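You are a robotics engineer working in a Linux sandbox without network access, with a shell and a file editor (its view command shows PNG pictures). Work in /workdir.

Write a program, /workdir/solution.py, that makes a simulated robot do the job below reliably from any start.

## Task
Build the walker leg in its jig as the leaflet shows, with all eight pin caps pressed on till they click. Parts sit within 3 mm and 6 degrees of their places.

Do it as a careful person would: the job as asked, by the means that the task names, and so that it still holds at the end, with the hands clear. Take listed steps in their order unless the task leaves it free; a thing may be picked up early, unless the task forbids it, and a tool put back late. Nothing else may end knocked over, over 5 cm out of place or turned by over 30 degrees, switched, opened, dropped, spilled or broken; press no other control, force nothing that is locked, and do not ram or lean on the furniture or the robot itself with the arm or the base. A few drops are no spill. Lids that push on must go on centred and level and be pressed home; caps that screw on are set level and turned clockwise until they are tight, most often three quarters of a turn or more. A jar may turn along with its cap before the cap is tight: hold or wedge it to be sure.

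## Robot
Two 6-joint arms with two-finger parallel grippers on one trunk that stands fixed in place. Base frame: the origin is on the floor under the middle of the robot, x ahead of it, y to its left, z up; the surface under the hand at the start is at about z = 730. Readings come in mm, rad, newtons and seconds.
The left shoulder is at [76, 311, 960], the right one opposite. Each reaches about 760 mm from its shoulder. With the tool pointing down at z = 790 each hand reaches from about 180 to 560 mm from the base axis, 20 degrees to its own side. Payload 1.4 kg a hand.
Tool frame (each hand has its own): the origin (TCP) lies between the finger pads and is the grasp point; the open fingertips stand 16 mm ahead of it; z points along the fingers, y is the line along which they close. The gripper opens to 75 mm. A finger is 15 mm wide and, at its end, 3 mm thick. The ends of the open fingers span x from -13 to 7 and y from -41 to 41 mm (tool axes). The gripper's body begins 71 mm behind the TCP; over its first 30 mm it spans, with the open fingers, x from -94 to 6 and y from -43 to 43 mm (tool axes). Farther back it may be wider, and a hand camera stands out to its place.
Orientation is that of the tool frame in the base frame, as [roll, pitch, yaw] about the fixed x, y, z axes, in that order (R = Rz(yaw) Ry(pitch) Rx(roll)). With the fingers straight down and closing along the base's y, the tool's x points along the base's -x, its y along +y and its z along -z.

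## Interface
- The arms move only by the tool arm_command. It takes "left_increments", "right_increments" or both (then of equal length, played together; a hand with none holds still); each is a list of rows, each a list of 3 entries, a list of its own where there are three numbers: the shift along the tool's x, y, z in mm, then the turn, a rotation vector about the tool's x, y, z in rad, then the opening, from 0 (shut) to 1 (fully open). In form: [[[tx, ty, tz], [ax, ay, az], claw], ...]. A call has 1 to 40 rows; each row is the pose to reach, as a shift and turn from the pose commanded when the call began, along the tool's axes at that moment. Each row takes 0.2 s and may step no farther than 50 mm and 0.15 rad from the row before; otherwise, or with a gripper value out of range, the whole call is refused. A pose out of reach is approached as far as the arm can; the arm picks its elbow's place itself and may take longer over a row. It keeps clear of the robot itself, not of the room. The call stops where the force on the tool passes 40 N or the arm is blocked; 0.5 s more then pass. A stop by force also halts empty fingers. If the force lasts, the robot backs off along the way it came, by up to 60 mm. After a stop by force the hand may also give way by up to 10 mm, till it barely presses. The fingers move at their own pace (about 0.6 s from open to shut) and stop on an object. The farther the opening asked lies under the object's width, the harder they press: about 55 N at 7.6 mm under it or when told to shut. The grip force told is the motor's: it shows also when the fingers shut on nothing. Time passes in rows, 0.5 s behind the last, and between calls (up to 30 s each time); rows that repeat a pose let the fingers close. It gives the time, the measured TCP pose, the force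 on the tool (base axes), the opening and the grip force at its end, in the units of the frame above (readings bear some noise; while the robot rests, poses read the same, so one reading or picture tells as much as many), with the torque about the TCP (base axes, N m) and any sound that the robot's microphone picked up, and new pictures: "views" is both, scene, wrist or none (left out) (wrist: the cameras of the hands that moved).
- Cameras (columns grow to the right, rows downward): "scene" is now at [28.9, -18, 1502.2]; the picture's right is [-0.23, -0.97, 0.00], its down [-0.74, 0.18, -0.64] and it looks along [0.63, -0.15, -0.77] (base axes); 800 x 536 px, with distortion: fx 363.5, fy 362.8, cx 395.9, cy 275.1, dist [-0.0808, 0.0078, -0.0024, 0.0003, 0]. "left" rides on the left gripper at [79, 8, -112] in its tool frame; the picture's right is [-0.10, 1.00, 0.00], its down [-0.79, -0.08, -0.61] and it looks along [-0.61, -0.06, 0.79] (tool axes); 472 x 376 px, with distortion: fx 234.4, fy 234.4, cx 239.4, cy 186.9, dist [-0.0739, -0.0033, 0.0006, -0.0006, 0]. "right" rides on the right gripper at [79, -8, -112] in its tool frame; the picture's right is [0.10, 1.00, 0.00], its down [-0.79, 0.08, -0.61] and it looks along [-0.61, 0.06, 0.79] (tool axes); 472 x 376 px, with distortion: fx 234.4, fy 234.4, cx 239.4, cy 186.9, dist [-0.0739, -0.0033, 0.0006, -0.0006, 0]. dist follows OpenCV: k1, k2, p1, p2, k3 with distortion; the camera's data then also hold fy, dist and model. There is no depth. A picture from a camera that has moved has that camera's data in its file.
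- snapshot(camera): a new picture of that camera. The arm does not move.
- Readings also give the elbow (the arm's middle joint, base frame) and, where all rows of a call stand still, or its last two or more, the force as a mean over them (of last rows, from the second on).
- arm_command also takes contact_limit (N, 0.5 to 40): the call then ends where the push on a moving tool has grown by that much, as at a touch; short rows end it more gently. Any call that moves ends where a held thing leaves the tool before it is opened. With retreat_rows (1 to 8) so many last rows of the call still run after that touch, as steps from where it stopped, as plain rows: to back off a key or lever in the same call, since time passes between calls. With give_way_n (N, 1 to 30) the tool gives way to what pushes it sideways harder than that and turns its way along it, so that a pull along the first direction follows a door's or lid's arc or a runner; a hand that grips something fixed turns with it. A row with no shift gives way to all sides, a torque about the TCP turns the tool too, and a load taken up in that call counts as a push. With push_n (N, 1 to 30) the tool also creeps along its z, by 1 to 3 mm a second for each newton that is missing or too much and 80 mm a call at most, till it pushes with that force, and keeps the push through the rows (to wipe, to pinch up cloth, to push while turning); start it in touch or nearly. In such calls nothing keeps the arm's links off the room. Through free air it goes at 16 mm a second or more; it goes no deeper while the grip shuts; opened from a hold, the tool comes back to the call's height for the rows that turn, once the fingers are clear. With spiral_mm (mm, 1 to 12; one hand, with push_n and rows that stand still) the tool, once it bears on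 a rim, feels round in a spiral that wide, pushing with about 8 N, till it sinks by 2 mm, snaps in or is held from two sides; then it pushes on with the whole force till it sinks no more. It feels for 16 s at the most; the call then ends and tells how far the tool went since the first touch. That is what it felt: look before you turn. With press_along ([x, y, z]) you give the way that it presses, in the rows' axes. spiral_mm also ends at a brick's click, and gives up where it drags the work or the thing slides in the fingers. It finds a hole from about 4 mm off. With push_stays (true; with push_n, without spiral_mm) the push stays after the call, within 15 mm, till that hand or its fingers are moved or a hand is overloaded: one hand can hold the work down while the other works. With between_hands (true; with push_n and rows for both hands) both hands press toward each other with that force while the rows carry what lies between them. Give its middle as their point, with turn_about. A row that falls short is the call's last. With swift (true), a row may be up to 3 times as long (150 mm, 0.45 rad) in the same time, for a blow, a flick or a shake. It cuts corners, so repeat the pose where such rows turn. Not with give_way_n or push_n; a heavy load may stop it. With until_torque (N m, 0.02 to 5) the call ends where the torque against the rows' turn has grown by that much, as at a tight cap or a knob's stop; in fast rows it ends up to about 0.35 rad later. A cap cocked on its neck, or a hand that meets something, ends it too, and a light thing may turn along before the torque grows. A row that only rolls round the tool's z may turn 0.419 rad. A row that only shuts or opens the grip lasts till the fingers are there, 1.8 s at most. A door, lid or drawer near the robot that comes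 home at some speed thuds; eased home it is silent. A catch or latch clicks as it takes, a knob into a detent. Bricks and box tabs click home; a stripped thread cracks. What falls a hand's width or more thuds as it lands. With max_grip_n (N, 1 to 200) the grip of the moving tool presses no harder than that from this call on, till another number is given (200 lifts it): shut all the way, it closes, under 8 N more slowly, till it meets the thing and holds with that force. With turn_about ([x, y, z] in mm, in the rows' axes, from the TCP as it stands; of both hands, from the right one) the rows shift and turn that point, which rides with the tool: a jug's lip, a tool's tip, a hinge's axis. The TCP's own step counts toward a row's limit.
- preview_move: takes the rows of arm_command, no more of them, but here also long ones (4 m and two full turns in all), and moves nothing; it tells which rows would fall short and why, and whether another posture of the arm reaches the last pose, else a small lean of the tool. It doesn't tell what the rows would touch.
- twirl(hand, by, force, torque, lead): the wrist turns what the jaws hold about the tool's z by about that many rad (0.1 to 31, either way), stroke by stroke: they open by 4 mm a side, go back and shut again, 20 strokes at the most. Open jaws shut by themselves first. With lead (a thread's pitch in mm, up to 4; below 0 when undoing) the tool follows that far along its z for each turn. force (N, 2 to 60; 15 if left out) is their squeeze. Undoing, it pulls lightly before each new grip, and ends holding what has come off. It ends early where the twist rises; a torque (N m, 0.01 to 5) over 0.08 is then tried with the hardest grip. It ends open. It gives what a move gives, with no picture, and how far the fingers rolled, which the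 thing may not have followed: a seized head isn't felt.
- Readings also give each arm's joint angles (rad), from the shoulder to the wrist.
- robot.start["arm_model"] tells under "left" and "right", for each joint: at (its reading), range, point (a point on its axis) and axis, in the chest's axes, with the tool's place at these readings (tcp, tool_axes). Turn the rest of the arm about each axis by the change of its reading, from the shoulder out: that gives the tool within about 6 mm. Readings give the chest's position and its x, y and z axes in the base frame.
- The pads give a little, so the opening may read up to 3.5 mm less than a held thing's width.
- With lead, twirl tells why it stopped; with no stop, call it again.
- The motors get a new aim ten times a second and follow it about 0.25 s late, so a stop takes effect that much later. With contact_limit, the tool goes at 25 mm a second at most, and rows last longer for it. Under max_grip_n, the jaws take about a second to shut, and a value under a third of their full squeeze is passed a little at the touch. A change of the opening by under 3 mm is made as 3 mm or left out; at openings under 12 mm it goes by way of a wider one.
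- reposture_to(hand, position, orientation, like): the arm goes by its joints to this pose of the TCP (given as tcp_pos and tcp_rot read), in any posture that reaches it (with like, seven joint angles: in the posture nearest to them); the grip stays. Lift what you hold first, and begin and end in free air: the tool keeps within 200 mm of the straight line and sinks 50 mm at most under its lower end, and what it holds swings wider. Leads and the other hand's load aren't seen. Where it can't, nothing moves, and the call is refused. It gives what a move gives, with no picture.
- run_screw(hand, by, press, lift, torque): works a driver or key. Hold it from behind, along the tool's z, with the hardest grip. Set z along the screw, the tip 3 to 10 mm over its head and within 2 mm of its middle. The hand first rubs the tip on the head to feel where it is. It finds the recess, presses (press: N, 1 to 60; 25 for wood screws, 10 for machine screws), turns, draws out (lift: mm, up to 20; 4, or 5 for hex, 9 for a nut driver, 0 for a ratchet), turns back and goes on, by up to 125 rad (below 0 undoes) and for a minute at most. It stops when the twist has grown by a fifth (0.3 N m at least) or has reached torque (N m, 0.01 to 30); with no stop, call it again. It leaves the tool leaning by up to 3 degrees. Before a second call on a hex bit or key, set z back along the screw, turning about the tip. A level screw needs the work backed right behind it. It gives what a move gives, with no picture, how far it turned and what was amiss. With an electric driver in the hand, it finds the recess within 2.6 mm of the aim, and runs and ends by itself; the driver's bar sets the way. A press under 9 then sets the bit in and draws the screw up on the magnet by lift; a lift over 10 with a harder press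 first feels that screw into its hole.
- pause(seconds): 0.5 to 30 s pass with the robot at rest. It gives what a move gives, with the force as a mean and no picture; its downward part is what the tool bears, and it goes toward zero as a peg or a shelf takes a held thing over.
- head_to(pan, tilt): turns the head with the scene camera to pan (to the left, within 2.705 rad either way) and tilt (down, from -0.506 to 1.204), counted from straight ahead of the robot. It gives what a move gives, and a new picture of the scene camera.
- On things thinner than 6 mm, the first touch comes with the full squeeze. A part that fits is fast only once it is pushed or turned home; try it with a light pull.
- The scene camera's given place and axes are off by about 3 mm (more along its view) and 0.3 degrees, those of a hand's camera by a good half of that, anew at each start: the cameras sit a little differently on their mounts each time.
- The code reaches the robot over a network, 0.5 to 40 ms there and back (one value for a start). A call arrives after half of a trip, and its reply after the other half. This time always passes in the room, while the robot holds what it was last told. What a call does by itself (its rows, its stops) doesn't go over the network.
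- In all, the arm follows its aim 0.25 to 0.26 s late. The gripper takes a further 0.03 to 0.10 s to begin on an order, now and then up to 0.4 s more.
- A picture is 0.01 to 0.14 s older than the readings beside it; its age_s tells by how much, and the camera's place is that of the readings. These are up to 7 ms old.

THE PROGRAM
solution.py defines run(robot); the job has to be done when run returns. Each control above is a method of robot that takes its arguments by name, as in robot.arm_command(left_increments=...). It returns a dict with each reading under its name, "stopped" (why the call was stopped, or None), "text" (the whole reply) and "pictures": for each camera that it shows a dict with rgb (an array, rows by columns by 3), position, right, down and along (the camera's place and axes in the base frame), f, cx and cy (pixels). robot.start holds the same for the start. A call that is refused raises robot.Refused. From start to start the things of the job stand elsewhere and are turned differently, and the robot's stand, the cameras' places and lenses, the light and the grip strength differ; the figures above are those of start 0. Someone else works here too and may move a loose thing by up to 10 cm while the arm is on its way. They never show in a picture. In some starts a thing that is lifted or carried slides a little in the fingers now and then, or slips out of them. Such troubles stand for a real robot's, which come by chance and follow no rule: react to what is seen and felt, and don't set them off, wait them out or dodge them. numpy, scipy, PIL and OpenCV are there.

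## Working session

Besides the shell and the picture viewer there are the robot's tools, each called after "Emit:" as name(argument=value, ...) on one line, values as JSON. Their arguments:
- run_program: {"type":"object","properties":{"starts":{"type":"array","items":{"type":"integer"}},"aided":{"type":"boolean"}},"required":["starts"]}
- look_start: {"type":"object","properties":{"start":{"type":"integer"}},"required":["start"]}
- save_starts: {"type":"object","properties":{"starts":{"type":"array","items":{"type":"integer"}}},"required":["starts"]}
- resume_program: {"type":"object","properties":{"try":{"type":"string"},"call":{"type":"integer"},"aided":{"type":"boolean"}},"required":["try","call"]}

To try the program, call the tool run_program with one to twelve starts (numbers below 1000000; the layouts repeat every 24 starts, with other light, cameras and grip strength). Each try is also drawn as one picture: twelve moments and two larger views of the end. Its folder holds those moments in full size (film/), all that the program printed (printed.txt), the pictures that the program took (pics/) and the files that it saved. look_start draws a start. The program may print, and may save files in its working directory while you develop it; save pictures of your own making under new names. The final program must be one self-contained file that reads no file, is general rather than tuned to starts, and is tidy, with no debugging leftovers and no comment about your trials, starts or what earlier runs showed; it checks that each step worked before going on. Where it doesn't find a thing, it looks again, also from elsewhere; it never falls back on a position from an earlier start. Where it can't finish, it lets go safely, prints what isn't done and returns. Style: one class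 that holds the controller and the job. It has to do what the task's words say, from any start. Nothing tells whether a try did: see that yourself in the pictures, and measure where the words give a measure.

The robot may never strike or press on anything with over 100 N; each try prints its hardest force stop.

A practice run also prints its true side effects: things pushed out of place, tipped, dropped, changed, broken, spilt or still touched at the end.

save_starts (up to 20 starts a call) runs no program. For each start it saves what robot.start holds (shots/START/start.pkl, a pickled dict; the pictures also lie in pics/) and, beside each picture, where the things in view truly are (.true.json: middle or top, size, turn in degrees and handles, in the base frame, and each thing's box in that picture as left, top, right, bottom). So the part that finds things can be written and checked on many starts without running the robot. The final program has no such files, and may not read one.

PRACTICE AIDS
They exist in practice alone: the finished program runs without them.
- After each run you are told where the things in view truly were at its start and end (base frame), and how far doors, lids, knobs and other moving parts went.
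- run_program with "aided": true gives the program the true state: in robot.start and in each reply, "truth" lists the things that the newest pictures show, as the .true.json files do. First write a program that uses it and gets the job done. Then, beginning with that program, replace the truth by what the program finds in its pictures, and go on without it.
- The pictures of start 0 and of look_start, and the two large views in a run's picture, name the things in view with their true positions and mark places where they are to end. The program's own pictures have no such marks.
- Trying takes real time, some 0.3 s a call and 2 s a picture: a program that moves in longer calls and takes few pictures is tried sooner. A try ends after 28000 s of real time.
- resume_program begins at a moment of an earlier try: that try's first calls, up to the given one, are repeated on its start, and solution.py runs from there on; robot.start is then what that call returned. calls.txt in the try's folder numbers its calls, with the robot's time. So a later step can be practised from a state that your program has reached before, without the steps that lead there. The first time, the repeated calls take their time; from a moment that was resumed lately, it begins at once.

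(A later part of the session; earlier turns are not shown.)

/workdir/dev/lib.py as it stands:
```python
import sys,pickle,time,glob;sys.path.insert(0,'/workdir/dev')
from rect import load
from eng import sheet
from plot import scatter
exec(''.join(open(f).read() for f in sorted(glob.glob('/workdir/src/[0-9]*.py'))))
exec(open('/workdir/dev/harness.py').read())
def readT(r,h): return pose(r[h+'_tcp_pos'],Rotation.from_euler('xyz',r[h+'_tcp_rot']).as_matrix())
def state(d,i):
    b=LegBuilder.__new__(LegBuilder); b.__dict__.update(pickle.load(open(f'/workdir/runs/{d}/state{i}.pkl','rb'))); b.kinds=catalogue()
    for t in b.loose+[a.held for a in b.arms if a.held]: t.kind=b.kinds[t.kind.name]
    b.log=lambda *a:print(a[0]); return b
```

Emit:
run_program(starts=[39,47,40,42,28,29])

```text
start 39: the program ran to its end; ended at 1880 s after 651 calls; force stops 0; side effects: none; picture: runs/026_start39/film.png
truly, at the start (base frame, mm): leg jig middle [331.0, -13.0, 751.0], turned 91.0 degrees; hip block middle [328.0, 319.0, 756.0], turned 137.0 degrees; knee block middle [511.0, 173.0, 758.0], turned 70.0 degrees; foot block middle [484.0, 69.0, 758.0], turned -86.0 degrees; foot sole middle [534.0, -238.0, 750.0], turned -91.0 degrees; thigh link middle [463.0, 303.0, 746.0], turned 3.0 degrees; thigh link middle [323.0, 190.0, 746.0], turned -126.0 degrees; shin link middle [223.0, 157.0, 746.0], turned 122.0 degrees; shin link middle [432.0, -87.0, 746.0], turned 102.0 degrees; pin cap middle [509.0, -134.0, 748.0], turned 137.0 degrees; pin cap middle [386.0, -262.0, 748.0], turned -130.0 degrees; pin cap middle [400.0, -378.0, 748.0], turned -80.0 degrees; pin cap middle [233.0, -301.0, 748.0], turned -24.0 degrees; pin cap middle [229.0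, -59.0, 748.0], turned -114.0 degrees; pin cap middle [262.0, -211.0, 748.0], turned -56.0 degrees; pin cap middle [365.0, -327.0, 748.0], turned -112.0 degrees
truly, at the end (base frame, mm): leg jig middle [331.0, -13.0, 751.0], turned 91.0 degrees; hip block middle [343.0, -115.0, 771.0], turned 91.0 degrees; knee block middle [316.0, -17.0, 771.0], turned 91.0 degrees; foot block middle [328.0, 93.0, 771.0], turned 91.0 degrees; foot sole middle [328.0, 113.0, 763.0], turned 90.0 degrees; thigh link middle [463.0, 303.0, 746.0], turned 3.0 degrees; thigh link middle [323.0, 190.0, 746.0], turned -126.0 degrees; shin link middle [223.0, 157.0, 746.0], turned 122.0 degrees; shin link middle [432.0, -87.0, 746.0], turned 102.0 degrees; pin cap middle [509.0, -134.0, 748.0], turned 137.0 degrees; pin cap middle [386.0, -262.0, 748.0], turned -130.0 degrees; pin cap middle [400.0, -378.0, 748.0], turned -80.0 degrees; pin cap middle [233.0, -301.0, 748.0], turned -24.0 degrees; pin cap middle [229.0, -59.0, 748.0], turned -114.0 degrees; pin cap middle [262.0, -211.0, 748.0], turned -56.0 degrees; pin cap middle [365.0, -327.0, 748.0], turned -112.0 degrees
Not done: sole, thigh, thigh, shin, shin, cap, cap, cap, cap, cap, cap, cap, cap.

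start 47: the program ran to its end; ended at 875 s after 521 calls; force stops 0; side effects: none; picture: runs/026_start47/film.png
truly, at the start (base frame, mm): leg jig middle [392.0, 8.0, 751.0], turned -90.0 degrees; hip block middle [468.0, 206.0, 758.0], turned 104.0 degrees; knee block middle [599.0, 343.0, 756.0], turned 67.0 degrees; foot block middle [441.0, 303.0, 758.0], turned 180.0 degrees; foot sole middle [272.0, -37.0, 750.0], turned 139.0 degrees; thigh link middle [303.0, 198.0, 746.0], turned 161.0 degrees; thigh link middle [594.0, 4.0, 744.0], turned 112.0 degrees; shin link middle [297.0, 261.0, 746.0], turned 174.0 degrees; shin link middle [549.0, -127.0, 746.0], turned -5.0 degrees; pin cap middle [279.0, -289.0, 748.0], turned 112.0 degrees; pin cap middle [514.0, 43.0, 748.0], turned 177.0 degrees; pin cap middle [578.0, -230.0, 748.0], turned -102.0 degrees; pin cap middle [369.0, -327.0, 748.0], turned -17.0 degrees; pin cap middle [413.0, -251.0, 748.0], turned 58.0 degrees; pin cap middle [463.0, -180.0, 748.0], turned -36.0 degrees; pin cap middle [274.0, -257.0, 748.0], turned -132.0 degrees
truly, at the end (base frame, mm): leg jig middle [392.0, 8.0, 751.0], turned -90.0 degrees; hip block middle [381.0, 111.0, 771.0], turned -90.0 degrees; knee block middle [407.0, 12.0, 771.0], turned 89.0 degrees; foot block middle [394.0, -98.0, 771.0], turned -90.0 degrees; foot sole middle [394.0, -118.0, 763.0], turned -91.0 degrees; thigh link middle [377.0, 62.0, 775.0], turned 111.0 degrees; thigh link middle [411.0, 62.0, 775.0], turned 111.0 degrees; shin link middle [377.0, -46.0, 775.0], turned 73.0 degrees; shin link middle [411.0, -46.0, 775.0], turned 73.0 degrees; pin cap middle [424.0, -3.0, 785.0], turned 157.0 degrees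; pin cap middle [398.0, 97.0, 785.0], turned 87.0 degrees; pin cap middle [364.0, -89.0, 785.0], turned -41.0 degrees; pin cap middle [398.0, -89.0, 785.0], turned 43.0 degrees; pin cap middle [390.0, -3.0, 785.0], turned 28.0 degrees; pin cap middle [390.0, 27.0, 785.0], turned -108.0 degrees; pin cap middle [424.0, 27.0, 785.0], turned 124.0 degrees
The leg is built and all eight caps clicked.

start 40: the program ran to its end; ended at 1351 s after 764 calls; force stops 0; side effects: none; picture: runs/026_start40/film.png
truly, at the start (base frame, mm): leg jig middle [392.0, 8.0, 751.0], turned -90.0 degrees; hip block middle [524.0, 265.0, 758.0], turned -117.0 degrees; knee block middle [537.0, 382.0, 753.0], turned 131.0 degrees; foot block middle [523.0, 71.0, 758.0], turned -55.0 degrees; foot sole middle [510.0, -97.0, 750.0], turned -122.0 degrees; thigh link middle [257.0, 122.0, 734.0], turned -98.0 degrees; thigh link middle [342.0, 236.0, 746.0], turned 43.0 degrees; shin link middle [349.0, 361.0, 746.0], turned 125.0 degrees; shin link middle [493.0, -208.0, 746.0], turned -63.0 degrees; pin cap middle [299.0, -3.0, 748.0], turned -128.0 degrees; pin cap middle [320.0, -338.0, 748.0], turned -49.0 degrees; pin cap middle [300.0, -74.0, 748.0], turned 168.0 degrees; pin cap middle [261.0, -31.0, 736.0], turned 16.0 degrees; pin cap middle [300.0, -176.0, 748.0], turned 58.0 degrees; pin cap middle [410.0, -358.0, 736.0], turned 43.0 degrees; pin cap middle [463.0, -317.0, 748.0], turned -36.0 degrees
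truly, at the end (base frame, mm): leg jig middle [392.0, 8.0, 751.0], turned -90.0 degrees; hip block middle [381.0, 111.0, 771.0], turned -89.0 degrees; knee block middle [408.0, 12.0, 771.0], turned 90.0 degrees; foot block middle [394.0, -98.0, 771.0], turned -90.0 degrees; foot sole middle [394.0, -118.0, 763.0], turned -90.0 degrees; thigh link middle [377.0, 62.0, 775.0], turned -69.0 degrees; thigh link middle [411.0, 62.0, 775.0], turned -70.0 degrees; shin link middle [411.0, -45.0, 775.0], turned -107.0 degrees; shin link middle [377.0, -46.0, 775.0], turned 73.0 degrees; pin cap middle [364.0, 97.0, 785.0], turned -68.0 degrees; pin cap middle [398.0, -89.0, 785.0], turned -126.0 degrees; pin cap middle [425.0, -3.0, 785.0], turned -35.0 degrees; pin cap middle [398.0, 97.0, 785.0], turned 153.0 degrees; pin cap middle [391.0, -3.0, 785.0], turned -45.0 degrees; pin cap middle [391.0, 27.0, 785.0], turned -13.0 degrees; pin cap middle [364.0, -89.0, 785.0], turned -46.0 degrees
The leg is built and all eight caps clicked.

start 42: the program ran to its end; ended at 828 s after 410 calls; force stops 0; side effects: none; picture: runs/026_start42/film.png
truly, at the start (base frame, mm): leg jig middle [442.0, -42.0, 751.0], turned -90.0 degrees; hip block middle [474.0, 320.0, 756.0], turned 156.0 degrees; knee block middle [569.0, 294.0, 758.0], turned 77.0 degrees; foot block middle [614.0, 75.0, 758.0], turned -19.0 degrees; foot sole middle [638.0, -56.0, 750.0], turned 148.0 degrees; thigh link middle [346.0, 25.0, 746.0], turned -101.0 degrees; thigh link middle [341.0, 225.0, 746.0], turned -171.0 degrees; shin link middle [433.0, 203.0, 746.0], turned -85.0 degrees; shin link middle [602.0, -353.0, 746.0], turned -5.0 degrees; pin cap middle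 [506.0, -300.0, 748.0], turned -36.0 degrees; pin cap middle [335.0, -361.0, 748.0], turned 117.0 degrees; pin cap middle [321.0, -231.0, 748.0], turned 175.0 degrees; pin cap middle [412.0, -361.0, 748.0], turned 151.0 degrees; pin cap middle [359.0, -282.0, 748.0], turned 166.0 degrees; pin cap middle [573.0, -135.0, 748.0], turned 107.0 degrees; pin cap middle [488.0, -229.0, 748.0], turned 62.0 degrees
truly, at the end (base frame, mm): leg jig middle [442.0, -42.0, 751.0], turned -90.0 degrees; hip block middle [432.0, 61.0, 771.0], turned -90.0 degrees; knee block middle [457.0, -38.0, 771.0], turned 90.0 degrees; foot block middle [444.0, -148.0, 771.0], turned -91.0 degrees; foot sole middle [443.0, -256.0, 750.0], turned -97.0 degrees; thigh link middle [346.0, 25.0, 746.0], turned -101.0 degrees; thigh link middle [341.0, 225.0, 746.0], turned -171.0 degrees; shin link middle [433.0, 203.0, 746.0], turned -85.0 degrees; shin link middle [603.0, -353.0, 746.0], turned -5.0 degrees; pin cap middle [507.0, -300.0, 748.0], turned -35.0 degrees; pin cap middle [336.0, -361.0, 748.0], turned 117.0 degrees; pin cap middle [322.0, -231.0, 748.0], turned 175.0 degrees; pin cap middle [413.0, -361.0, 748.0], turned 152.0 degrees; pin cap middle [360.0, -282.0, 748.0], turned 167.0 degrees; pin cap middle [574.0, -135.0, 748.0], turned 107.0 degrees; pin cap middle [489.0, -229.0, 748.0], turned 62.0 degrees
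Not done: sole, thigh, thigh, shin, shin, cap, cap, cap, cap, cap, cap, cap, cap.

start 28: the program ran to its end; ended at 988 s after 289 calls; force stops 0; side effects: none; picture: runs/026_start28/film.png
truly, at the start (base frame, mm): leg jig middle [392.0, -92.0, 751.0], turned -90.0 degrees; hip block middle [480.0, 281.0, 753.0], turned -102.0 degrees; knee block middle [557.0, 141.0, 758.0], turned -100.0 degrees; foot block middle [568.0, 2.0, 758.0], turned -119.0 degrees; foot sole middle [423.0, -349.0, 750.0], turned 124.0 degrees; thigh link middle [288.0, 147.0, 746.0], turned 64.0 degrees; thigh link middle [370.0, 231.0, 746.0], turned 4.0 degrees; shin link middle [462.0, 177.0, 746.0], turned 79.0 degrees; shin link middle [532.0, -219.0, 746.0], turned 61.0 degrees; pin cap middle [259.0, -368.0, 736.0], turned 177.0 degrees; pin cap middle [294.0, -411.0, 748.0], turned -155.0 degrees; pin cap middle [525.0, -292.0, 748.0], turned 33.0 degrees; pin cap middle [530.0, -392.0, 748.0], turned -33.0 degrees; pin cap middle [587.0, -166.0, 748.0], turned 74.0 degrees; pin cap middle [284.0, -248.0, 748.0], turned 120.0 degrees; pin cap middle [331.0, -459.0, 736.0], turned -52.0 degrees
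truly, at the end (base frame, mm): leg jig middle [392.0, -92.0, 751.0], turned -90.0 degrees; hip block middle [427.0, 139.0, 762.0], turned -98.0 degrees; knee block middle [557.0, 141.0, 758.0], turned -100.0 degrees; foot block middle [568.0, 2.0, 758.0], turned -119.0 degrees; foot sole middle [423.0, -349.0, 750.0], turned 124.0 degrees; thigh link middle [288.0, 147.0, 746.0], turned 64.0 degrees; thigh link middle [370.0, 231.0, 746.0], turned 4.0 degrees; shin link middle [462.0, 177.0, 746.0], turned 79.0 degrees; shin link middle [532.0, -219.0, 746.0], turned 61.0 degrees; pin cap middle [259.0, -368.0, 736.0], turned 177.0 degrees; pin cap middle [371.0, -416.0, 748.0], turned -120.0 degrees; pin cap middle [525.0, -292.0, 748.0], turned 33.0 degrees; pin cap middle [530.0, -392.0, 748.0], turned -33.0 degrees; pin cap middle [587.0, -166.0, 748.0], turned 74.0 degrees; pin cap middle [284.0, -248.0, 748.0], turned 120.0 degrees; pin cap middle [331.0, -459.0, 736.0], turned -52.0 degrees
Not done: hip, knee, foot, sole, thigh, thigh, shin, shin, cap, cap, cap, cap, cap, cap, cap, cap.

start 29: the program ran to its end; ended at 785 s after 499 calls; force stops 0; side effects: none; picture: runs/026_start29/film.png
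truly, at the start (base frame, mm): leg jig middle [392.0, -92.0, 751.0], turned -90.0 degrees; hip block middle [440.0, 119.0, 758.0], turned -95.0 degrees; knee block middle [553.0, 128.0, 758.0], turned 30.0 degrees; foot block middle [554.0, 10.0, 758.0], turned -122.0 degrees; foot sole middle [430.0, -372.0, 750.0], turned -149.0 degrees; thigh link middle [334.0, 241.0, 746.0], turned 174.0 degrees; thigh link middle [426.0, 277.0, 743.0], turned -72.0 degrees; shin link middle [272.0, 141.0, 746.0], turned -75.0 degrees; shin link middle [554.0, -339.0, 746.0], turned -70.0 degrees; pin cap middle [307.0, -230.0, 748.0], turned 67.0 degrees; pin cap middle [501.0, -148.0, 748.0], turned -22.0 degrees; pin cap middle [345.0, -399.0, 748.0], turned 25.0 degrees; pin cap middle [270.0, -386.0, 748.0], turned -164.0 degrees; pin cap middle [301.0, -201.0, 748.0], turned -7.0 degrees; pin cap middle [529.0, -415.0, 748.0], turned -111.0 degrees; pin cap middle [319.0, -338.0, 748.0], turned 178.0 degrees
truly, at the end (base frame, mm): leg jig middle [392.0, -92.0, 751.0], turned -90.0 degrees; hip block middle [381.0, 11.0, 771.0], turned -90.0 degrees; knee block middle [407.0, -88.0, 771.0], turned 90.0 degrees; foot block middle [393.0, -197.0, 771.0], turned -90.0 degrees; foot sole middle [394.0, -218.0, 763.0], turned -90.0 degrees; thigh link middle [377.0, -38.0, 775.0], turned 110.0 degrees; thigh link middle [411.0, -38.0, 775.0], turned -70.0 degrees; shin link middle [377.0, -146.0, 775.0], turned -107.0 degrees; shin link middle [411.0, -146.0, 775.0], turned -107.0 degrees; pin cap middle [398.0, -188.0, 785.0], turned 68.0 degrees; pin cap middle [424.0, -103.0, 785.0], turned -123.0 degrees; pin cap middle [364.0, -3.0, 785.0], turned -36.0 degrees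; pin cap middle [424.0, -73.0, 785.0], turned 94.0 degrees; pin cap middle [364.0, -189.0, 785.0], turned -98.0 degrees; pin cap middle [390.0, -103.0, 785.0], turned -65.0 degrees; pin cap middle [398.0, -3.0, 785.0], turned 108.0 degrees
The leg is built and all eight caps clicked.
```

```bash
cd /workdir && sh() { awk -v a=$2 -v b=$3 '$1>=a && $1<=b' runs/026_start$1/dbg.txt | cut -c1-${4:-150}; echo; }; grep -h FAULT runs/026*/dbg.txt; grep -v "cal \|refind\|hover" runs/026_start28/dbg.txt | cut -c1-150 | head -40; echo;  grep -v "cal \|refind\|hover" runs/026_start39/dbg.txt | awk '$1>=125' | cut -c1-150 | head -36
```

```text
31 FAULT hip at [428. 141. 800.] u 0.50 
97 FAULT foot at [510. -42. 794.] u 0.25 
171 FAULT thigh at [382.  68. 806.] u 0.66 
430 FAULT cap at [ 311. -227.  809.] u 0.05 
31 FAULT hip at [ 352. -102.  803.] u 0.97 
32 FAULT hip at [502. 240. 805.] u 0.17 
236 FAULT thigh at [369. 176. 807.] u 0.34 
525 FAULT cap at [355. -89. 804.] u 0.80 
120 FAULT sole at [ 498. -140.  794.] u 0.73 
55 FAULT knee at [478. 130. 798.] u 0.63 
173 FAULT thigh at [511.  15. 800.] u 0.39 
395 FAULT cap at [ 376. -233.  805.] u 0.31 
3 survey cap[ 530. -387.]1.13 cap[ 326. -447.]1.11 cap[ 583. -160.]1.11 cap[ 522. -287.]1.11 cap[ 280. -242.]1.11 cap[ 294. -406.]1.10 cap[ 473. -171.
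21 stock hip [481. 277.] jig 0.83 n61 chi5: cap[484. 292.]0.47/0 shin[461. 180.]0.85/0 cap[442. 269.]0.31/90 cap[468. 226.]0.45/0 cap[521. 266.]0.47/8
21 PICK hip [477. 283.] left cost 0.3 lean 14 w 54 seat 
27   at 18 [0.3 0.2 -0.7|-0.02 -0.08 -0.05]
30   grip 0.72 w 52.9 [0.2 0.3 0.3|-0.14 -0.21 -0.01]
31 FAULT hip at [428. 141. 800.] u 0.50 
32 SETBACK the held thing left the tool 
33 width 0.0 of 54.0 
38 stock hip [428. 143.] jig 0.84 n164 chi2: thigh[370. 233.]0.66/0 hip[427. 141.]0.44/0 cap[426. 148.]0.61/0 shin[461. 180.]0.60/0 cap[391. 140.]0.31
40 survey cap[ 449. -322.]1.12 cap[ 530. -387.]1.12 cap[ 294. -406.]1.12 cap[ 326. -447.]1.11 cap[ 583. -160.]1.11 cap[ 522. -285.]1.11 cap[ 280. -242
42 stock hip [433. 142.] jig 0.82 n367 chi0: cap[432. 149.]0.47/89 hip[430. 141.]0.48/0 cap[444. 170.]0.48/90 thigh[368. 233.]0.62/0 
44 stock hip [429. 278.] jig 0.86 n39: thigh[368. 233.]0.53/0 cap[466. 225.]0.46/0 shin[459. 180.]0.53/0 sole[441. 271.]0.33/90 shin[464. 209.]0.43/0 
46 stock hip [602.  76.] jig 0.83 n124 chi12: knee[556. 146.]0.85/0 foot[562.  11.]0.83/0 sole[653.  71.]0.38/0 cap[551.  -6.]0.33/0 sole[653.  71.]0.
65 stock hip [294. -54.] jig 0.86 n475 chi2:  
67 stock hip [ 284. -114.] jig 0.85 n364 chi7:  
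69 stock hip [ 287. -446.] jig 0.83 n82 chi3: cap[ 375. -414.]0.72/89 cap[ 336. -458.]0.79/0 cap[ 268. -366.]0.34/90 sole[ 246. -357.]0.40/2 sole[ 320
71 stock hip [ 437. -444.] jig 0.66 n77 chi0: cap[ 533. -389.]0.76/89 cap[ 430. -347.]0.38/0 sole[ 427. -342.]0.66/0 cap[ 375. -414.]0.66/0 
73 stock hip [ 587. -443.] jig 0.63 n35: cap[ 533. -389.]0.80/0 
75 stock hip [ 286. -326.] jig 0.65 n122 chi1: cap[ 286. -247.]0.79/0 cap[ 262. -366.]0.67/0 sole[ 216. -234.]0.38/0 sole[ 254. -375.]0.40/89 sole[ 25
77 stock hip [ 436. -324.] jig 0.61 n280 chi4: sole[ 427. -342.]0.76/0 cap[ 528. -288.]0.78/0 cap[ 431. -346.]0.33/0 cap[ 442. -318.]0.38/90 cap[ 396.
79 stock hip [ 586. -323.] jig 0.72 n191 chi1: cap[ 528. -289.]0.78/0 
81 stock hip [ 285. -206.] jig 0.67 n237 chi1: cap[ 286. -246.]0.80/0 sole[ 232. -180.]0.35/0 cap[ 232. -139.]0.37/89 
83 stock hip [ 435. -204.] jig 0.63 n408 chi2: cap[ 479. -174.]0.77/0 shin[ 535. -215.]0.87/0 cap[ 535. -186.]0.33/89 cap[ 506. -255.]0.39/0 
85 stock hip [ 585. -203.] jig 0.70 n231 chi1: shin[ 534. -215.]0.75/0 cap[ 480. -174.]0.74/0 cap[ 589. -162.]0.82/0 
87 stock hip [393. -89.] jig 0.61 n351 chi4: sole[351. -40.]0.33/0 
89 stock hip [284. -86.] jig 0.69 n239 chi3:  
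91 stock hip [584. -83.] jig 0.82 n165 chi1: foot[561.  10.]0.79/0 sole[ 676. -103.]0.32/0 
93 stock hip [392.  11.] jig 0.64 n315 chi3: hip[408. -89.]0.78/179 
95 stock hip [408. -89.] jig 0.67 n405 chi2: sole[440. -92.]0.46/0 
97 stock hip [282.  34.] jig 0.72 n224 chi2: hip[366.  -3.]0.38/179 thigh[288. 149.]0.68/0 sole[265. 186.]0.42/0 
100 stock hip [582.  37.] jig 0.77 n58 chi0: foot[562.  10.]0.80/0 
102 stock hip [580. 277.] jig 0.00 n0: cap[495. 267.]0.33/89 
104 stock hip [430. 276.] jig 0.00 n0: thigh[369. 234.]0.68/0 cap[440. 163.]0.33/0 
106 stock hip [280. 274.] jig 0.00 n0: cap[276. 261.]0.32/0 cap[303. 183.]0.45/0 sole[228. 307.]0.31/0 sole[264. 226.]0.55/19 
108 stock hip [581. 157.] jig 0.88 n30: knee[557. 145.]0.73/0 cap[555. 143.]0.61/0 
110 stock hip [431. 156.] jig 0.81 n95 chi4: thigh[370. 233.]0.59/0 cap[422. 152.]0.46/0 hip[426. 142.]0.42/0 shin[461. 181.]0.65/0 cap[443. 170.]0.35
112 stock hip [281. 154.] jig 0.84 n211 chi3: thigh[288. 149.]0.57/0 sole[216. 148.]0.37/87 cap[296. 186.]0.30/0 
112 SETBACK no hip was found 
114 survey cap[ 326. -447.]1.12 hip[433. 142.]0.91 cap[ 393. -358.]0.87 cap[287. 180.]0.52 sole[ 218. -227.]0.51 sole[243. 136.]0.46 cap[393. 142.]0.4
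116 stock hip [433. 142.] jig 0.83 n362 chi1: cap[433. 149.]0.44/0 hip[429. 141.]0.49/0 cap[444. 170.]0.50/89 thigh[369. 233.]0.59/0 shin[461. 180.]0.

126   judge foot 0.76 0.77 n168 jig 0.38 n344 chi3 like 0.96 [-0.6 -0.1 0.4|-2.38 0.20 -0.25]
126 DONE foot 
128 stock sole [208. 150.] jig 0.41 n166 chi3: shin[227. 160.]0.64/10 sole[162.  81.]0.35/0 
131 stock sole [ 540. -234.] jig 0.74 n241 chi2: cap[ 513. -131.]0.82/0 sole[ 535. -237.]0.68/0 sole[ 535. -237.]0.68/0 
131 PICK sole [ 535. -237.] right cost 5.4 lean 23 w 20 seat 
137   at 18 [-2.8 -0.9 -2.4|-0.23 0.74 -0.04]
140   grip 0.59 w 17.3 [-0.5 -1.0 -0.3|0.43 1.19 -2.74]
140 SEAT [126.   2.] cost 0.8 lean 24 
149   pushed way 1 jig 0.65 n258 chi15 grip 0.56 [-0.2 1.2 15.0|0.47 -0.41 -0.54]
150 SETBACK the sole did not go in 
151 SEAT [126.   2.] cost 3.8 lean 25 
159   slid? 0.45 -> 0.56 [-3.4 2.6 4.8|0.37 -0.63 0.32]
159   pushed way 0 jig 0.69 n255 chi6 grip 0.56 [-0.9 7.3 6.8|1.18 -0.53 -0.62]
160 SETBACK the sole did not go in 
161 LAY [ 480. -320.  744.] cost 7.1 
171 stock sole [ 483. -323.] jig 0.37 n21: sole[ 478. -323.]0.65/0 cap[ 470. -318.]0.31/0 sole[ 478. -323.]0.64/0 
171 PICK sole [ 478. -323.] right cost 1.3 lean 8 w 18 seat 
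177   at 18 [-0.8 -1.2 -0.5|0.14 0.09 0.10]
180   grip 0.65 w 16.0 [0.0 -0.0 0.4|0.08 -0.01 -0.47]
180 SEAT [126.   2.] cost 0.3 lean 7 
184   slid? 0.55 -> 0.58 [0.3 0.2 -0.6|-1.07 0.06 -0.13]
186   slid? 0.55 -> 0.57 [-0.1 0.1 0.2|-0.63 -0.15 0.04]
188   pushed way 0 jig 0.69 n475 chi7 grip 0.63 [-0.4 -0.7 6.0|-0.65 -0.68 0.08]
192   judge sole 0.75 0.74 0.55 n123 jig 0.63 n747 chi24 like 0.85 [-1.2 -0.3 3.1|0.54 -0.29 0.13]
199   poked [-3.0 -1.2 -4.8|-0.57 0.04 0.74]
201   judge sole 0.61 0.63 0.62 n127 jig 0.62 n695 chi6 like 0.83 [1.4 -0.2 5.1|0.84 0.77 -0.10]
205   judge sole 0.67 0.67 0.46 n121 jig 0.58 n746 chi8 like 0.93 [0.4 -0.0 1.5|-3.85 -0.39 -0.18]
211   poked [-2.4 0.1 -2.9|-0.08 0.30 -0.05]
214   judge sole 0.65 0.66 0.35 n103 jig 0.51 n422 chi5 like 0.44 [0.5 1.1 -0.2|3.45 0.64 0.18]
214 SETBACK the sole does not sit right 
216 stock sole [336. 122.] jig 0.47 n389 chi14: thigh[328. 194.]0.61/0 cap[306. 163.]0.39/0 sole[337. 127.]0.32/179 
219 stock sole [238. -40.] jig 0.70 n721 chi5: cap[ 216. -128.]0.65/0 cap[234. -54.]0.72/0 sole[217. -93.]0.41/90 
221 stock sole [217. -93.] jig 0.76 n466 chi10: cap[234. -53.]0.66/0 sole[217. -92.]0.46/90 cap[ 216. -128.]0.71/0 sole[ 219. -138.]0.42/105 sole[219.
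223 stock sole [217. -92.] jig 0.66 n435 chi9: cap[234. -55.]0.76/0 cap[ 216. -127.]0.46/0 sole[186. -76.]0.34/0 
225 survey cap[ 400. -370.]1.14 cap[ 364. -320.]1.13 cap[ 386. -254.]1.12 cap[ 232. -292.]1.11 cap[ 262. -204.]1.09 cap[218. 200.]0.98 thigh[466. 310.
227 stock sole [238. -40.] jig 0.70 n423 chi6: cap[233. -54.]0.77/0 cap[ 216. -128.]0.58/0 sole[ 219. -155.]0.33/89 
```

```bash
cd /workdir && grep -v "cal \|refind\|hover" runs/026_start42/dbg.txt | awk '$1>=105' | cut -c1-170 | grep -v " at \| grip " | head -60; python3 dev/vw.py 026_start28 38 42 110 026_start39 201 205 214 sc=2 cols=3 crop=0,0,472,270
```

```text
110 stock sole [639. -53.] jig 0.78 n66 chi1: cap[636. -41.]0.39/89 cap[620. -69.]0.38/90 cap[ 578. -137.]0.70/0 sole[643. -54.]0.69/0 sole[648. -15.]0.33/90 
110 PICK sole [643. -54.] right cost 11.8 lean 53 w 18 LAY 
121 SETBACK the held thing left the tool 
122 width 0.0 of 18.0 
127 stock sole [ 497. -135.] jig 0.62 n672 chi1: cap[ 577. -138.]0.74/0 sole[ 508. -151.]0.58/83 sole[ 507. -151.]0.60/80 
127 PICK sole [ 507. -151.] right cost 15.6 lean 15 w 16 LAY 
136   slid? 0.40 -> 0.60 [-6.7 -0.1 4.1|-0.17 -5.64 0.09]
136 LAY [ 420. -266.  750.] cost 12.8 
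146 stock sole [ 417. -263.] jig 0.74 n407 chi2: cap[ 510. -302.]0.70/89 cap[ 419. -260.]0.32/89 cap[ 492. -232.]0.66/0 sole[ 420. -268.]0.56/179 cap[ 363. -284.]0.56/0 c
146 SETBACK there is no way to take the sole 
148 stock sole [ 420. -268.] jig 0.73 n409 chi1: sole[ 420. -269.]0.63/178 cap[ 510. -303.]0.75/89 cap[ 363. -284.]0.52/0 cap[ 492. -231.]0.65/90 sole[ 420. -269.]0.55/17
148 drag options 28 [(np.float64(0.7), np.int64(-14), np.int64(0)), (np.float64(0.7), np.int64(0), np.int64(-14)), (np.float64(0.7), np.int64(0), np.int64(14))] 
148 DRAG sole [ 420. -269.] by [14  0  0] right 
155   dragging, left 15.4 [-1.4 0.3 -0.6|-0.07 0.55 0.06]
156   dragging, left 14.1 [-0.1 0.4 -0.9|0.02 2.86 0.32]
157   dragging, left 13.5 [0.5 0.5 -0.6|0.08 3.14 0.37]
158   dragging, left -10.2 [24.2 0.1 0.3|0.04 -1.77 -0.10]
159 SETBACK there is no way to take the sole 
161 stock sole [ 444. -268.] jig 0.34 n64 chi2: cap[ 492. -231.]0.62/0 cap[ 363. -284.]0.74/0 cap[ 510. -302.]0.74/0 cap[ 416. -363.]0.77/0 sole[ 420. -268.]0.62/179 cap[
161 drag options 23 [(np.float64(0.7), np.int64(-14), np.int64(0)), (np.float64(0.7), np.int64(0), np.int64(-14)), (np.float64(0.7), np.int64(0), np.int64(14))] 
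161 DRAG sole [ 420. -268.] by [14  0  0] right 
168   dragging, left 15.2 [-1.2 -1.3 0.1|-0.07 0.42 -0.17]
169   dragging, left 14.0 [-0.0 -1.0 -0.0|0.06 2.84 0.10]
170   dragging, left 13.5 [0.5 -1.3 -0.1|-0.04 3.03 0.37]
171   dragging, left -4.6 [18.6 -1.5 0.6|-0.06 -0.68 0.44]
172 SETBACK there is no way to take the sole 
174 stock sole [ 267. -233.] jig 0.75 n179 chi5: cap[ 325. -233.]0.57/0 sole[ 295. -223.]0.36/0 
176 stock sole [ 439. -271.] jig 0.57 n133 chi3: cap[ 363. -284.]0.67/0 cap[ 492. -231.]0.72/0 cap[ 510. -302.]0.71/89 cap[ 416. -363.]0.75/0 cap[ 420. -263.]0.31/0 sole[
178 stock sole [ 423. -268.] jig 0.66 n60 chi0: sole[ 422. -268.]0.68/179 cap[ 416. -364.]0.72/0 cap[ 510. -302.]0.64/0 cap[ 493. -232.]0.76/0 cap[ 325. -233.]0.88/0 cap[
178 drag options 23 [(np.float64(0.7), np.int64(-14), np.int64(0)), (np.float64(0.7), np.int64(0), np.int64(-14)), (np.float64(0.7), np.int64(0), np.int64(14))] 
178 DRAG sole [ 422. -268.] by [14  0  0] right 
185   dragging, left 14.5 [-0.5 -0.5 -0.4|-0.07 0.29 -0.05]
186   dragging, left 13.2 [0.8 -0.7 -0.4|-0.15 2.76 0.03]
187   dragging, left 12.6 [1.4 -0.1 -0.3|0.03 2.60 0.21]
188   dragging, left -20.8 [34.8 -1.3 2.1|-0.20 -4.59 -0.58]
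189 SETBACK there is no way to take the sole 
191 stock sole [ 458. -270.] jig 0.42 n32: cap[ 364. -285.]0.72/0 cap[ 493. -232.]0.70/0 cap[ 416. -365.]0.73/0 cap[ 511. -304.]0.77/0 sole[ 424. -269.]0.64/179 cap[ 456.
191 drag options 21 [(np.float64(0.7), np.int64(-14), np.int64(0)), (np.float64(0.7), np.int64(0), np.int64(-14)), (np.float64(0.7), np.int64(0), np.int64(14))] 
191 DRAG sole [ 424. -269.] by [14  0  0] right 
198   dragging, left 15.8 [-1.8 -0.2 0.4|-0.01 0.28 -0.10]
199   dragging, left 14.7 [-0.7 0.2 0.4|0.19 3.32 0.27]
200   dragging, left 14.0 [0.0 0.1 0.3|0.14 2.92 0.36]
201   dragging, left -17.8 [31.8 -1.4 1.2|-0.11 -3.49 -0.71]
202 SETBACK there is no way to take the sole 
205 stock sole [443. 327.] jig 0.73 n209 chi3:  
207 stock sole [527. 317.] jig 0.70 n95 chi8: sole[547. 313.]0.34/11 
209 survey cap[ 619. -279.]1.10 cap[ 335. -359.]1.09 cap[ 427. -261.]1.07 thigh[351.  27.]1.00 thigh[347. 225.]0.99 shin[437. 199.]0.98 sole[ 427. -269.]0.97 cap[ 383. -2
211 stock sole [301. 239.] jig 0.72 n482 chi2: thigh[346. 224.]0.84/0 cap[321. 272.]0.32/0 sole[357. 315.]0.32/89 
214 stock sole [ 267. -233.] jig 0.79 n263 chi2: cap[ 325. -233.]0.52/0 cap[ 362. -284.]0.72/90 cap[ 268. -256.]0.40/89 
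216 stock sole [ 457. -270.] jig 0.68 n256 chi0: cap[ 510. -302.]0.72/0 cap[ 416. -364.]0.71/0 cap[ 363. -284.]0.53/0 cap[ 492. -231.]0.73/0 sole[ 425. -268.]0.49/179 cap
218 stock sole [ 329. -233.] jig 0.73 n376 chi7: cap[ 363. -285.]0.66/0 cap[ 325. -233.]0.67/0 cap[ 424. -262.]0.37/0 cap[ 389. -266.]0.33/0 sole[ 425. -268.]0.60/179 sol
220 stock sole [ 425. -268.] jig 0.62 n281 chi3: sole[ 426. -268.]0.62/179 cap[ 492. -231.]0.77/0 cap[ 364. -284.]0.67/0 cap[ 511. -302.]0.71/0 cap[ 459. -276.]0.36/0 sol
220 drag options 22 [(np.float64(0.7), np.int64(-14), np.int64(0)), (np.float64(0.7), np.int64(0), np.int64(-14)), (np.float64(0.7), np.int64(0), np.int64(14))] 
220 DRAG sole [ 426. -268.] by [14  0  0] right 
227   dragging, left 15.9 [-1.9 0.2 0.2|-0.12 0.44 -0.09]
228   dragging, left 14.7 [-0.7 0.7 0.2|0.08 2.72 0.29]
229   dragging, left 14.1 [-0.1 0.5 0.1|0.03 3.14 0.63]
230   dragging, left -11.1 [25.1 -0.2 1.2|-0.12 -2.26 0.25]
231 SETBACK there is no way to take the sole 
233 stock sole [ 451. -269.] jig 0.38 n63 chi1: cap[ 492. -231.]0.64/0 cap[ 416. -364.]0.74/0 cap[ 364. -284.]0.73/0 cap[ 511. -303.]0.74/0 sole[ 429. -268.]0.61/179 cap[
```

View /tmp/m.png

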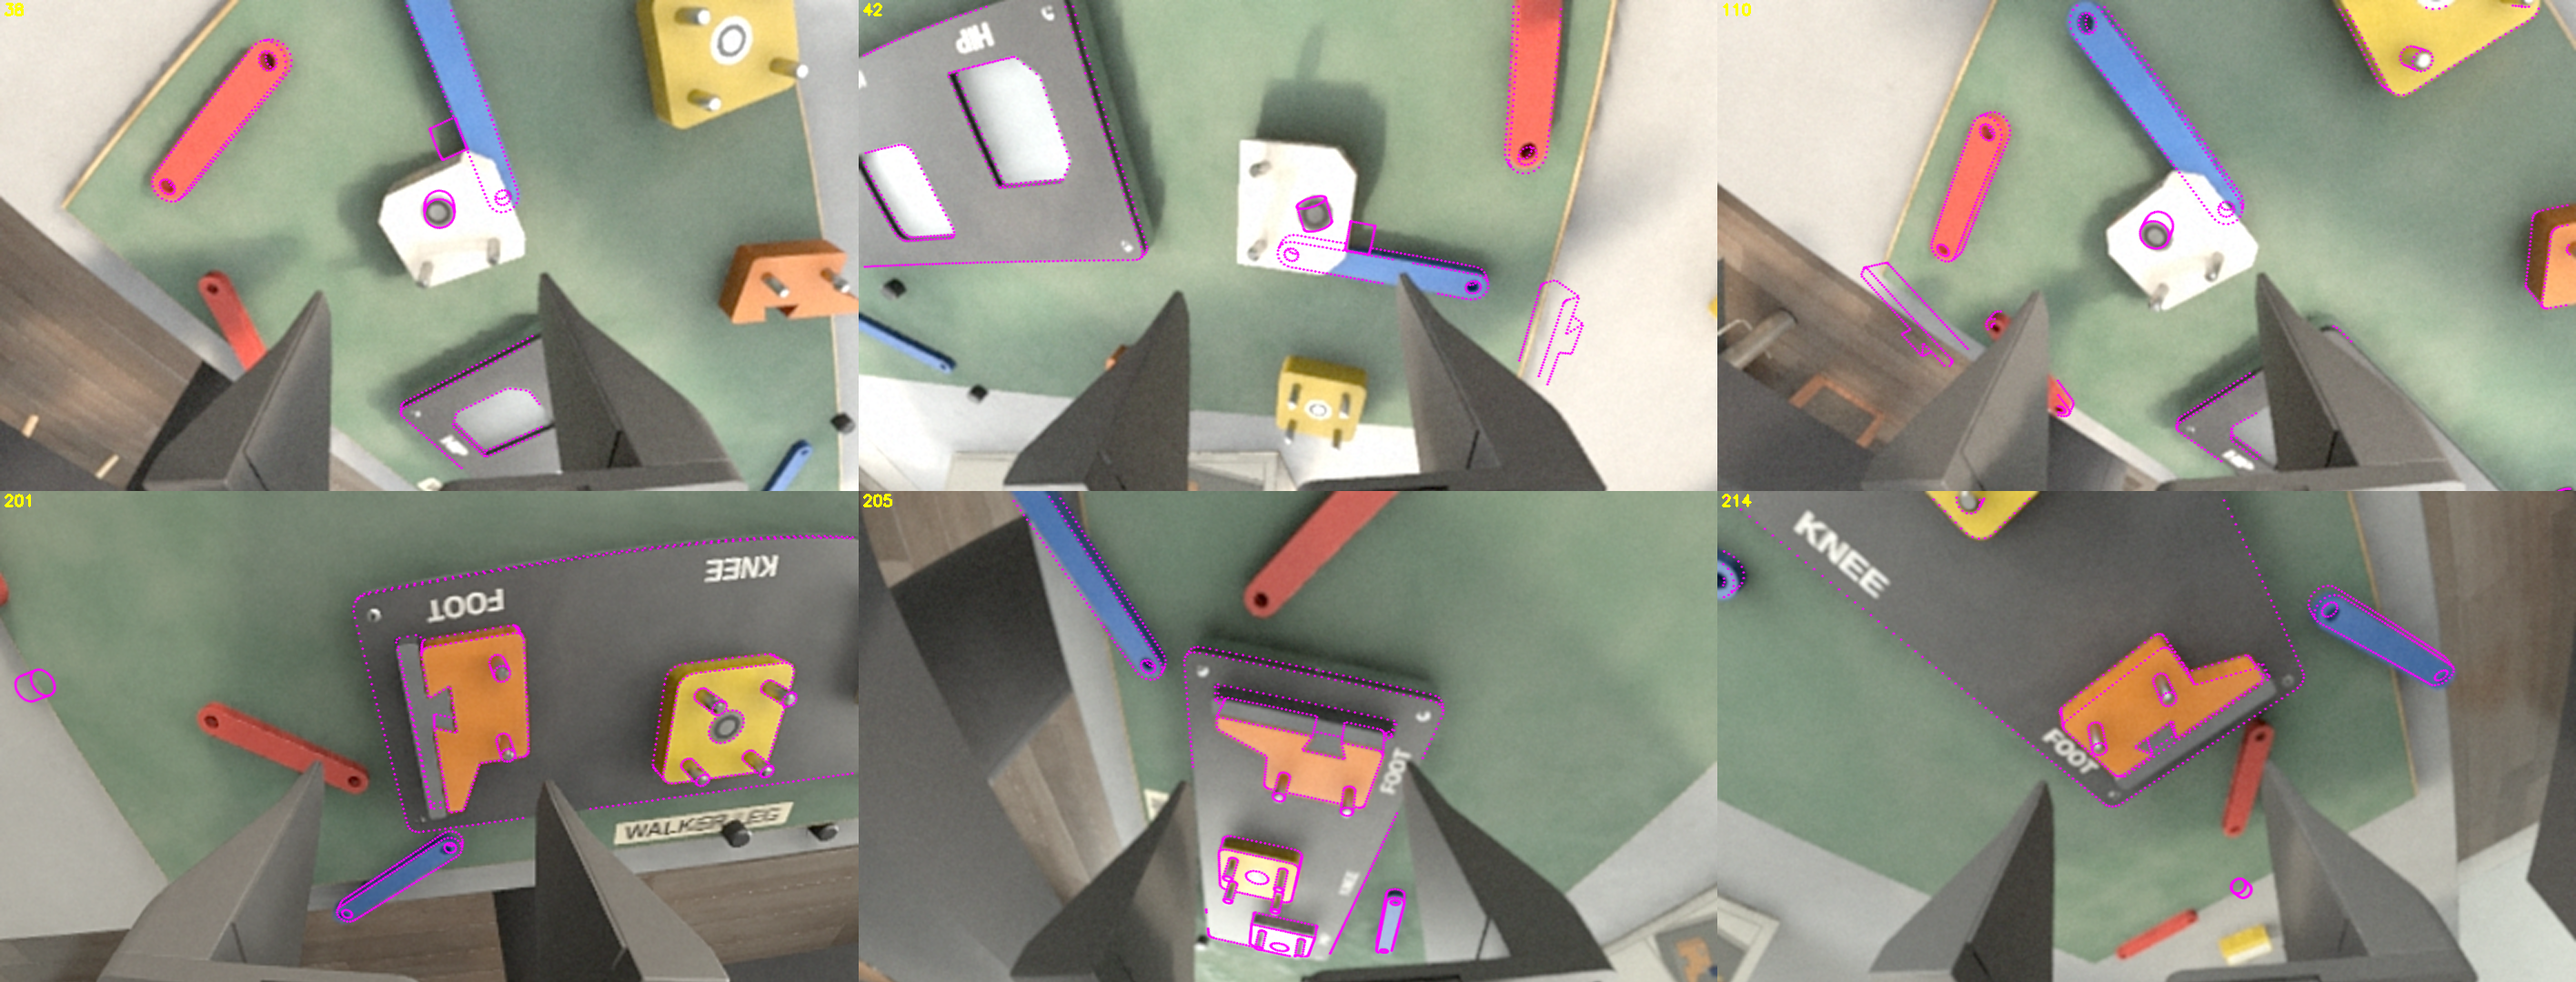

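```bash
cd /workdir && cat dev/replay.py; grep -h "judge sole" runs/02[056]*/dbg.txt | awk '{print $4,$5,$6,$7,$13,$14,$15,$16,$17}' | column -c 200 | head -70; python3 dev/replay.py 026_start42 146 | tail -2
```

```text
# python3 dev/replay.py 020_start31 114 [more calls]: replays a run with its own code; saves the builder's state before the first plan/call after each index
import sys,pickle,os,cv2,copy
d=sys.argv[1]; stops=sorted(int(a) for a in sys.argv[2:])
os.makedirs('/tmp/rp',exist_ok=True); os.chdir('/tmp/rp')
G={'__name__':'sol'}; exec(open(f'/workdir/runs/{d}/solution.py').read(),G)
L,V=pickle.load(open(f'/workdir/runs/{d}/log.pkl','rb'))
def dec(r):
    return dict(r,pictures={c:dict(p,rgb=cv2.imdecode(p['rgb'],1)) for c,p in r['pictures'].items()}) if r.get('pictures') else r
class Done(BaseException): pass
class R:
    Refused=type('Refused',(Exception,),{})
    def __init__(s): s.start=dec(L[0][2]); s.log=[0]; s.views={}
    def __getattr__(s,name):
        def f(**k):
            i=len(s.log)
            if stops and i>stops[0]:
                st={k:v for k,v in b.__dict__.items() if k not in('robot',)}
                pickle.dump(st,open(f'/workdir/runs/{d}/state{stops.pop(0)}.pkl','wb'))
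                if not stops: raise Done
            assert L[i][0]==name,(i,name,L[i][0]); s.log.append(0); return dec(L[i][2])
        return f
b=G['LegBuilder'](R())
try: b.build(); b.finish()
except Done: passbash: column: command not found
```

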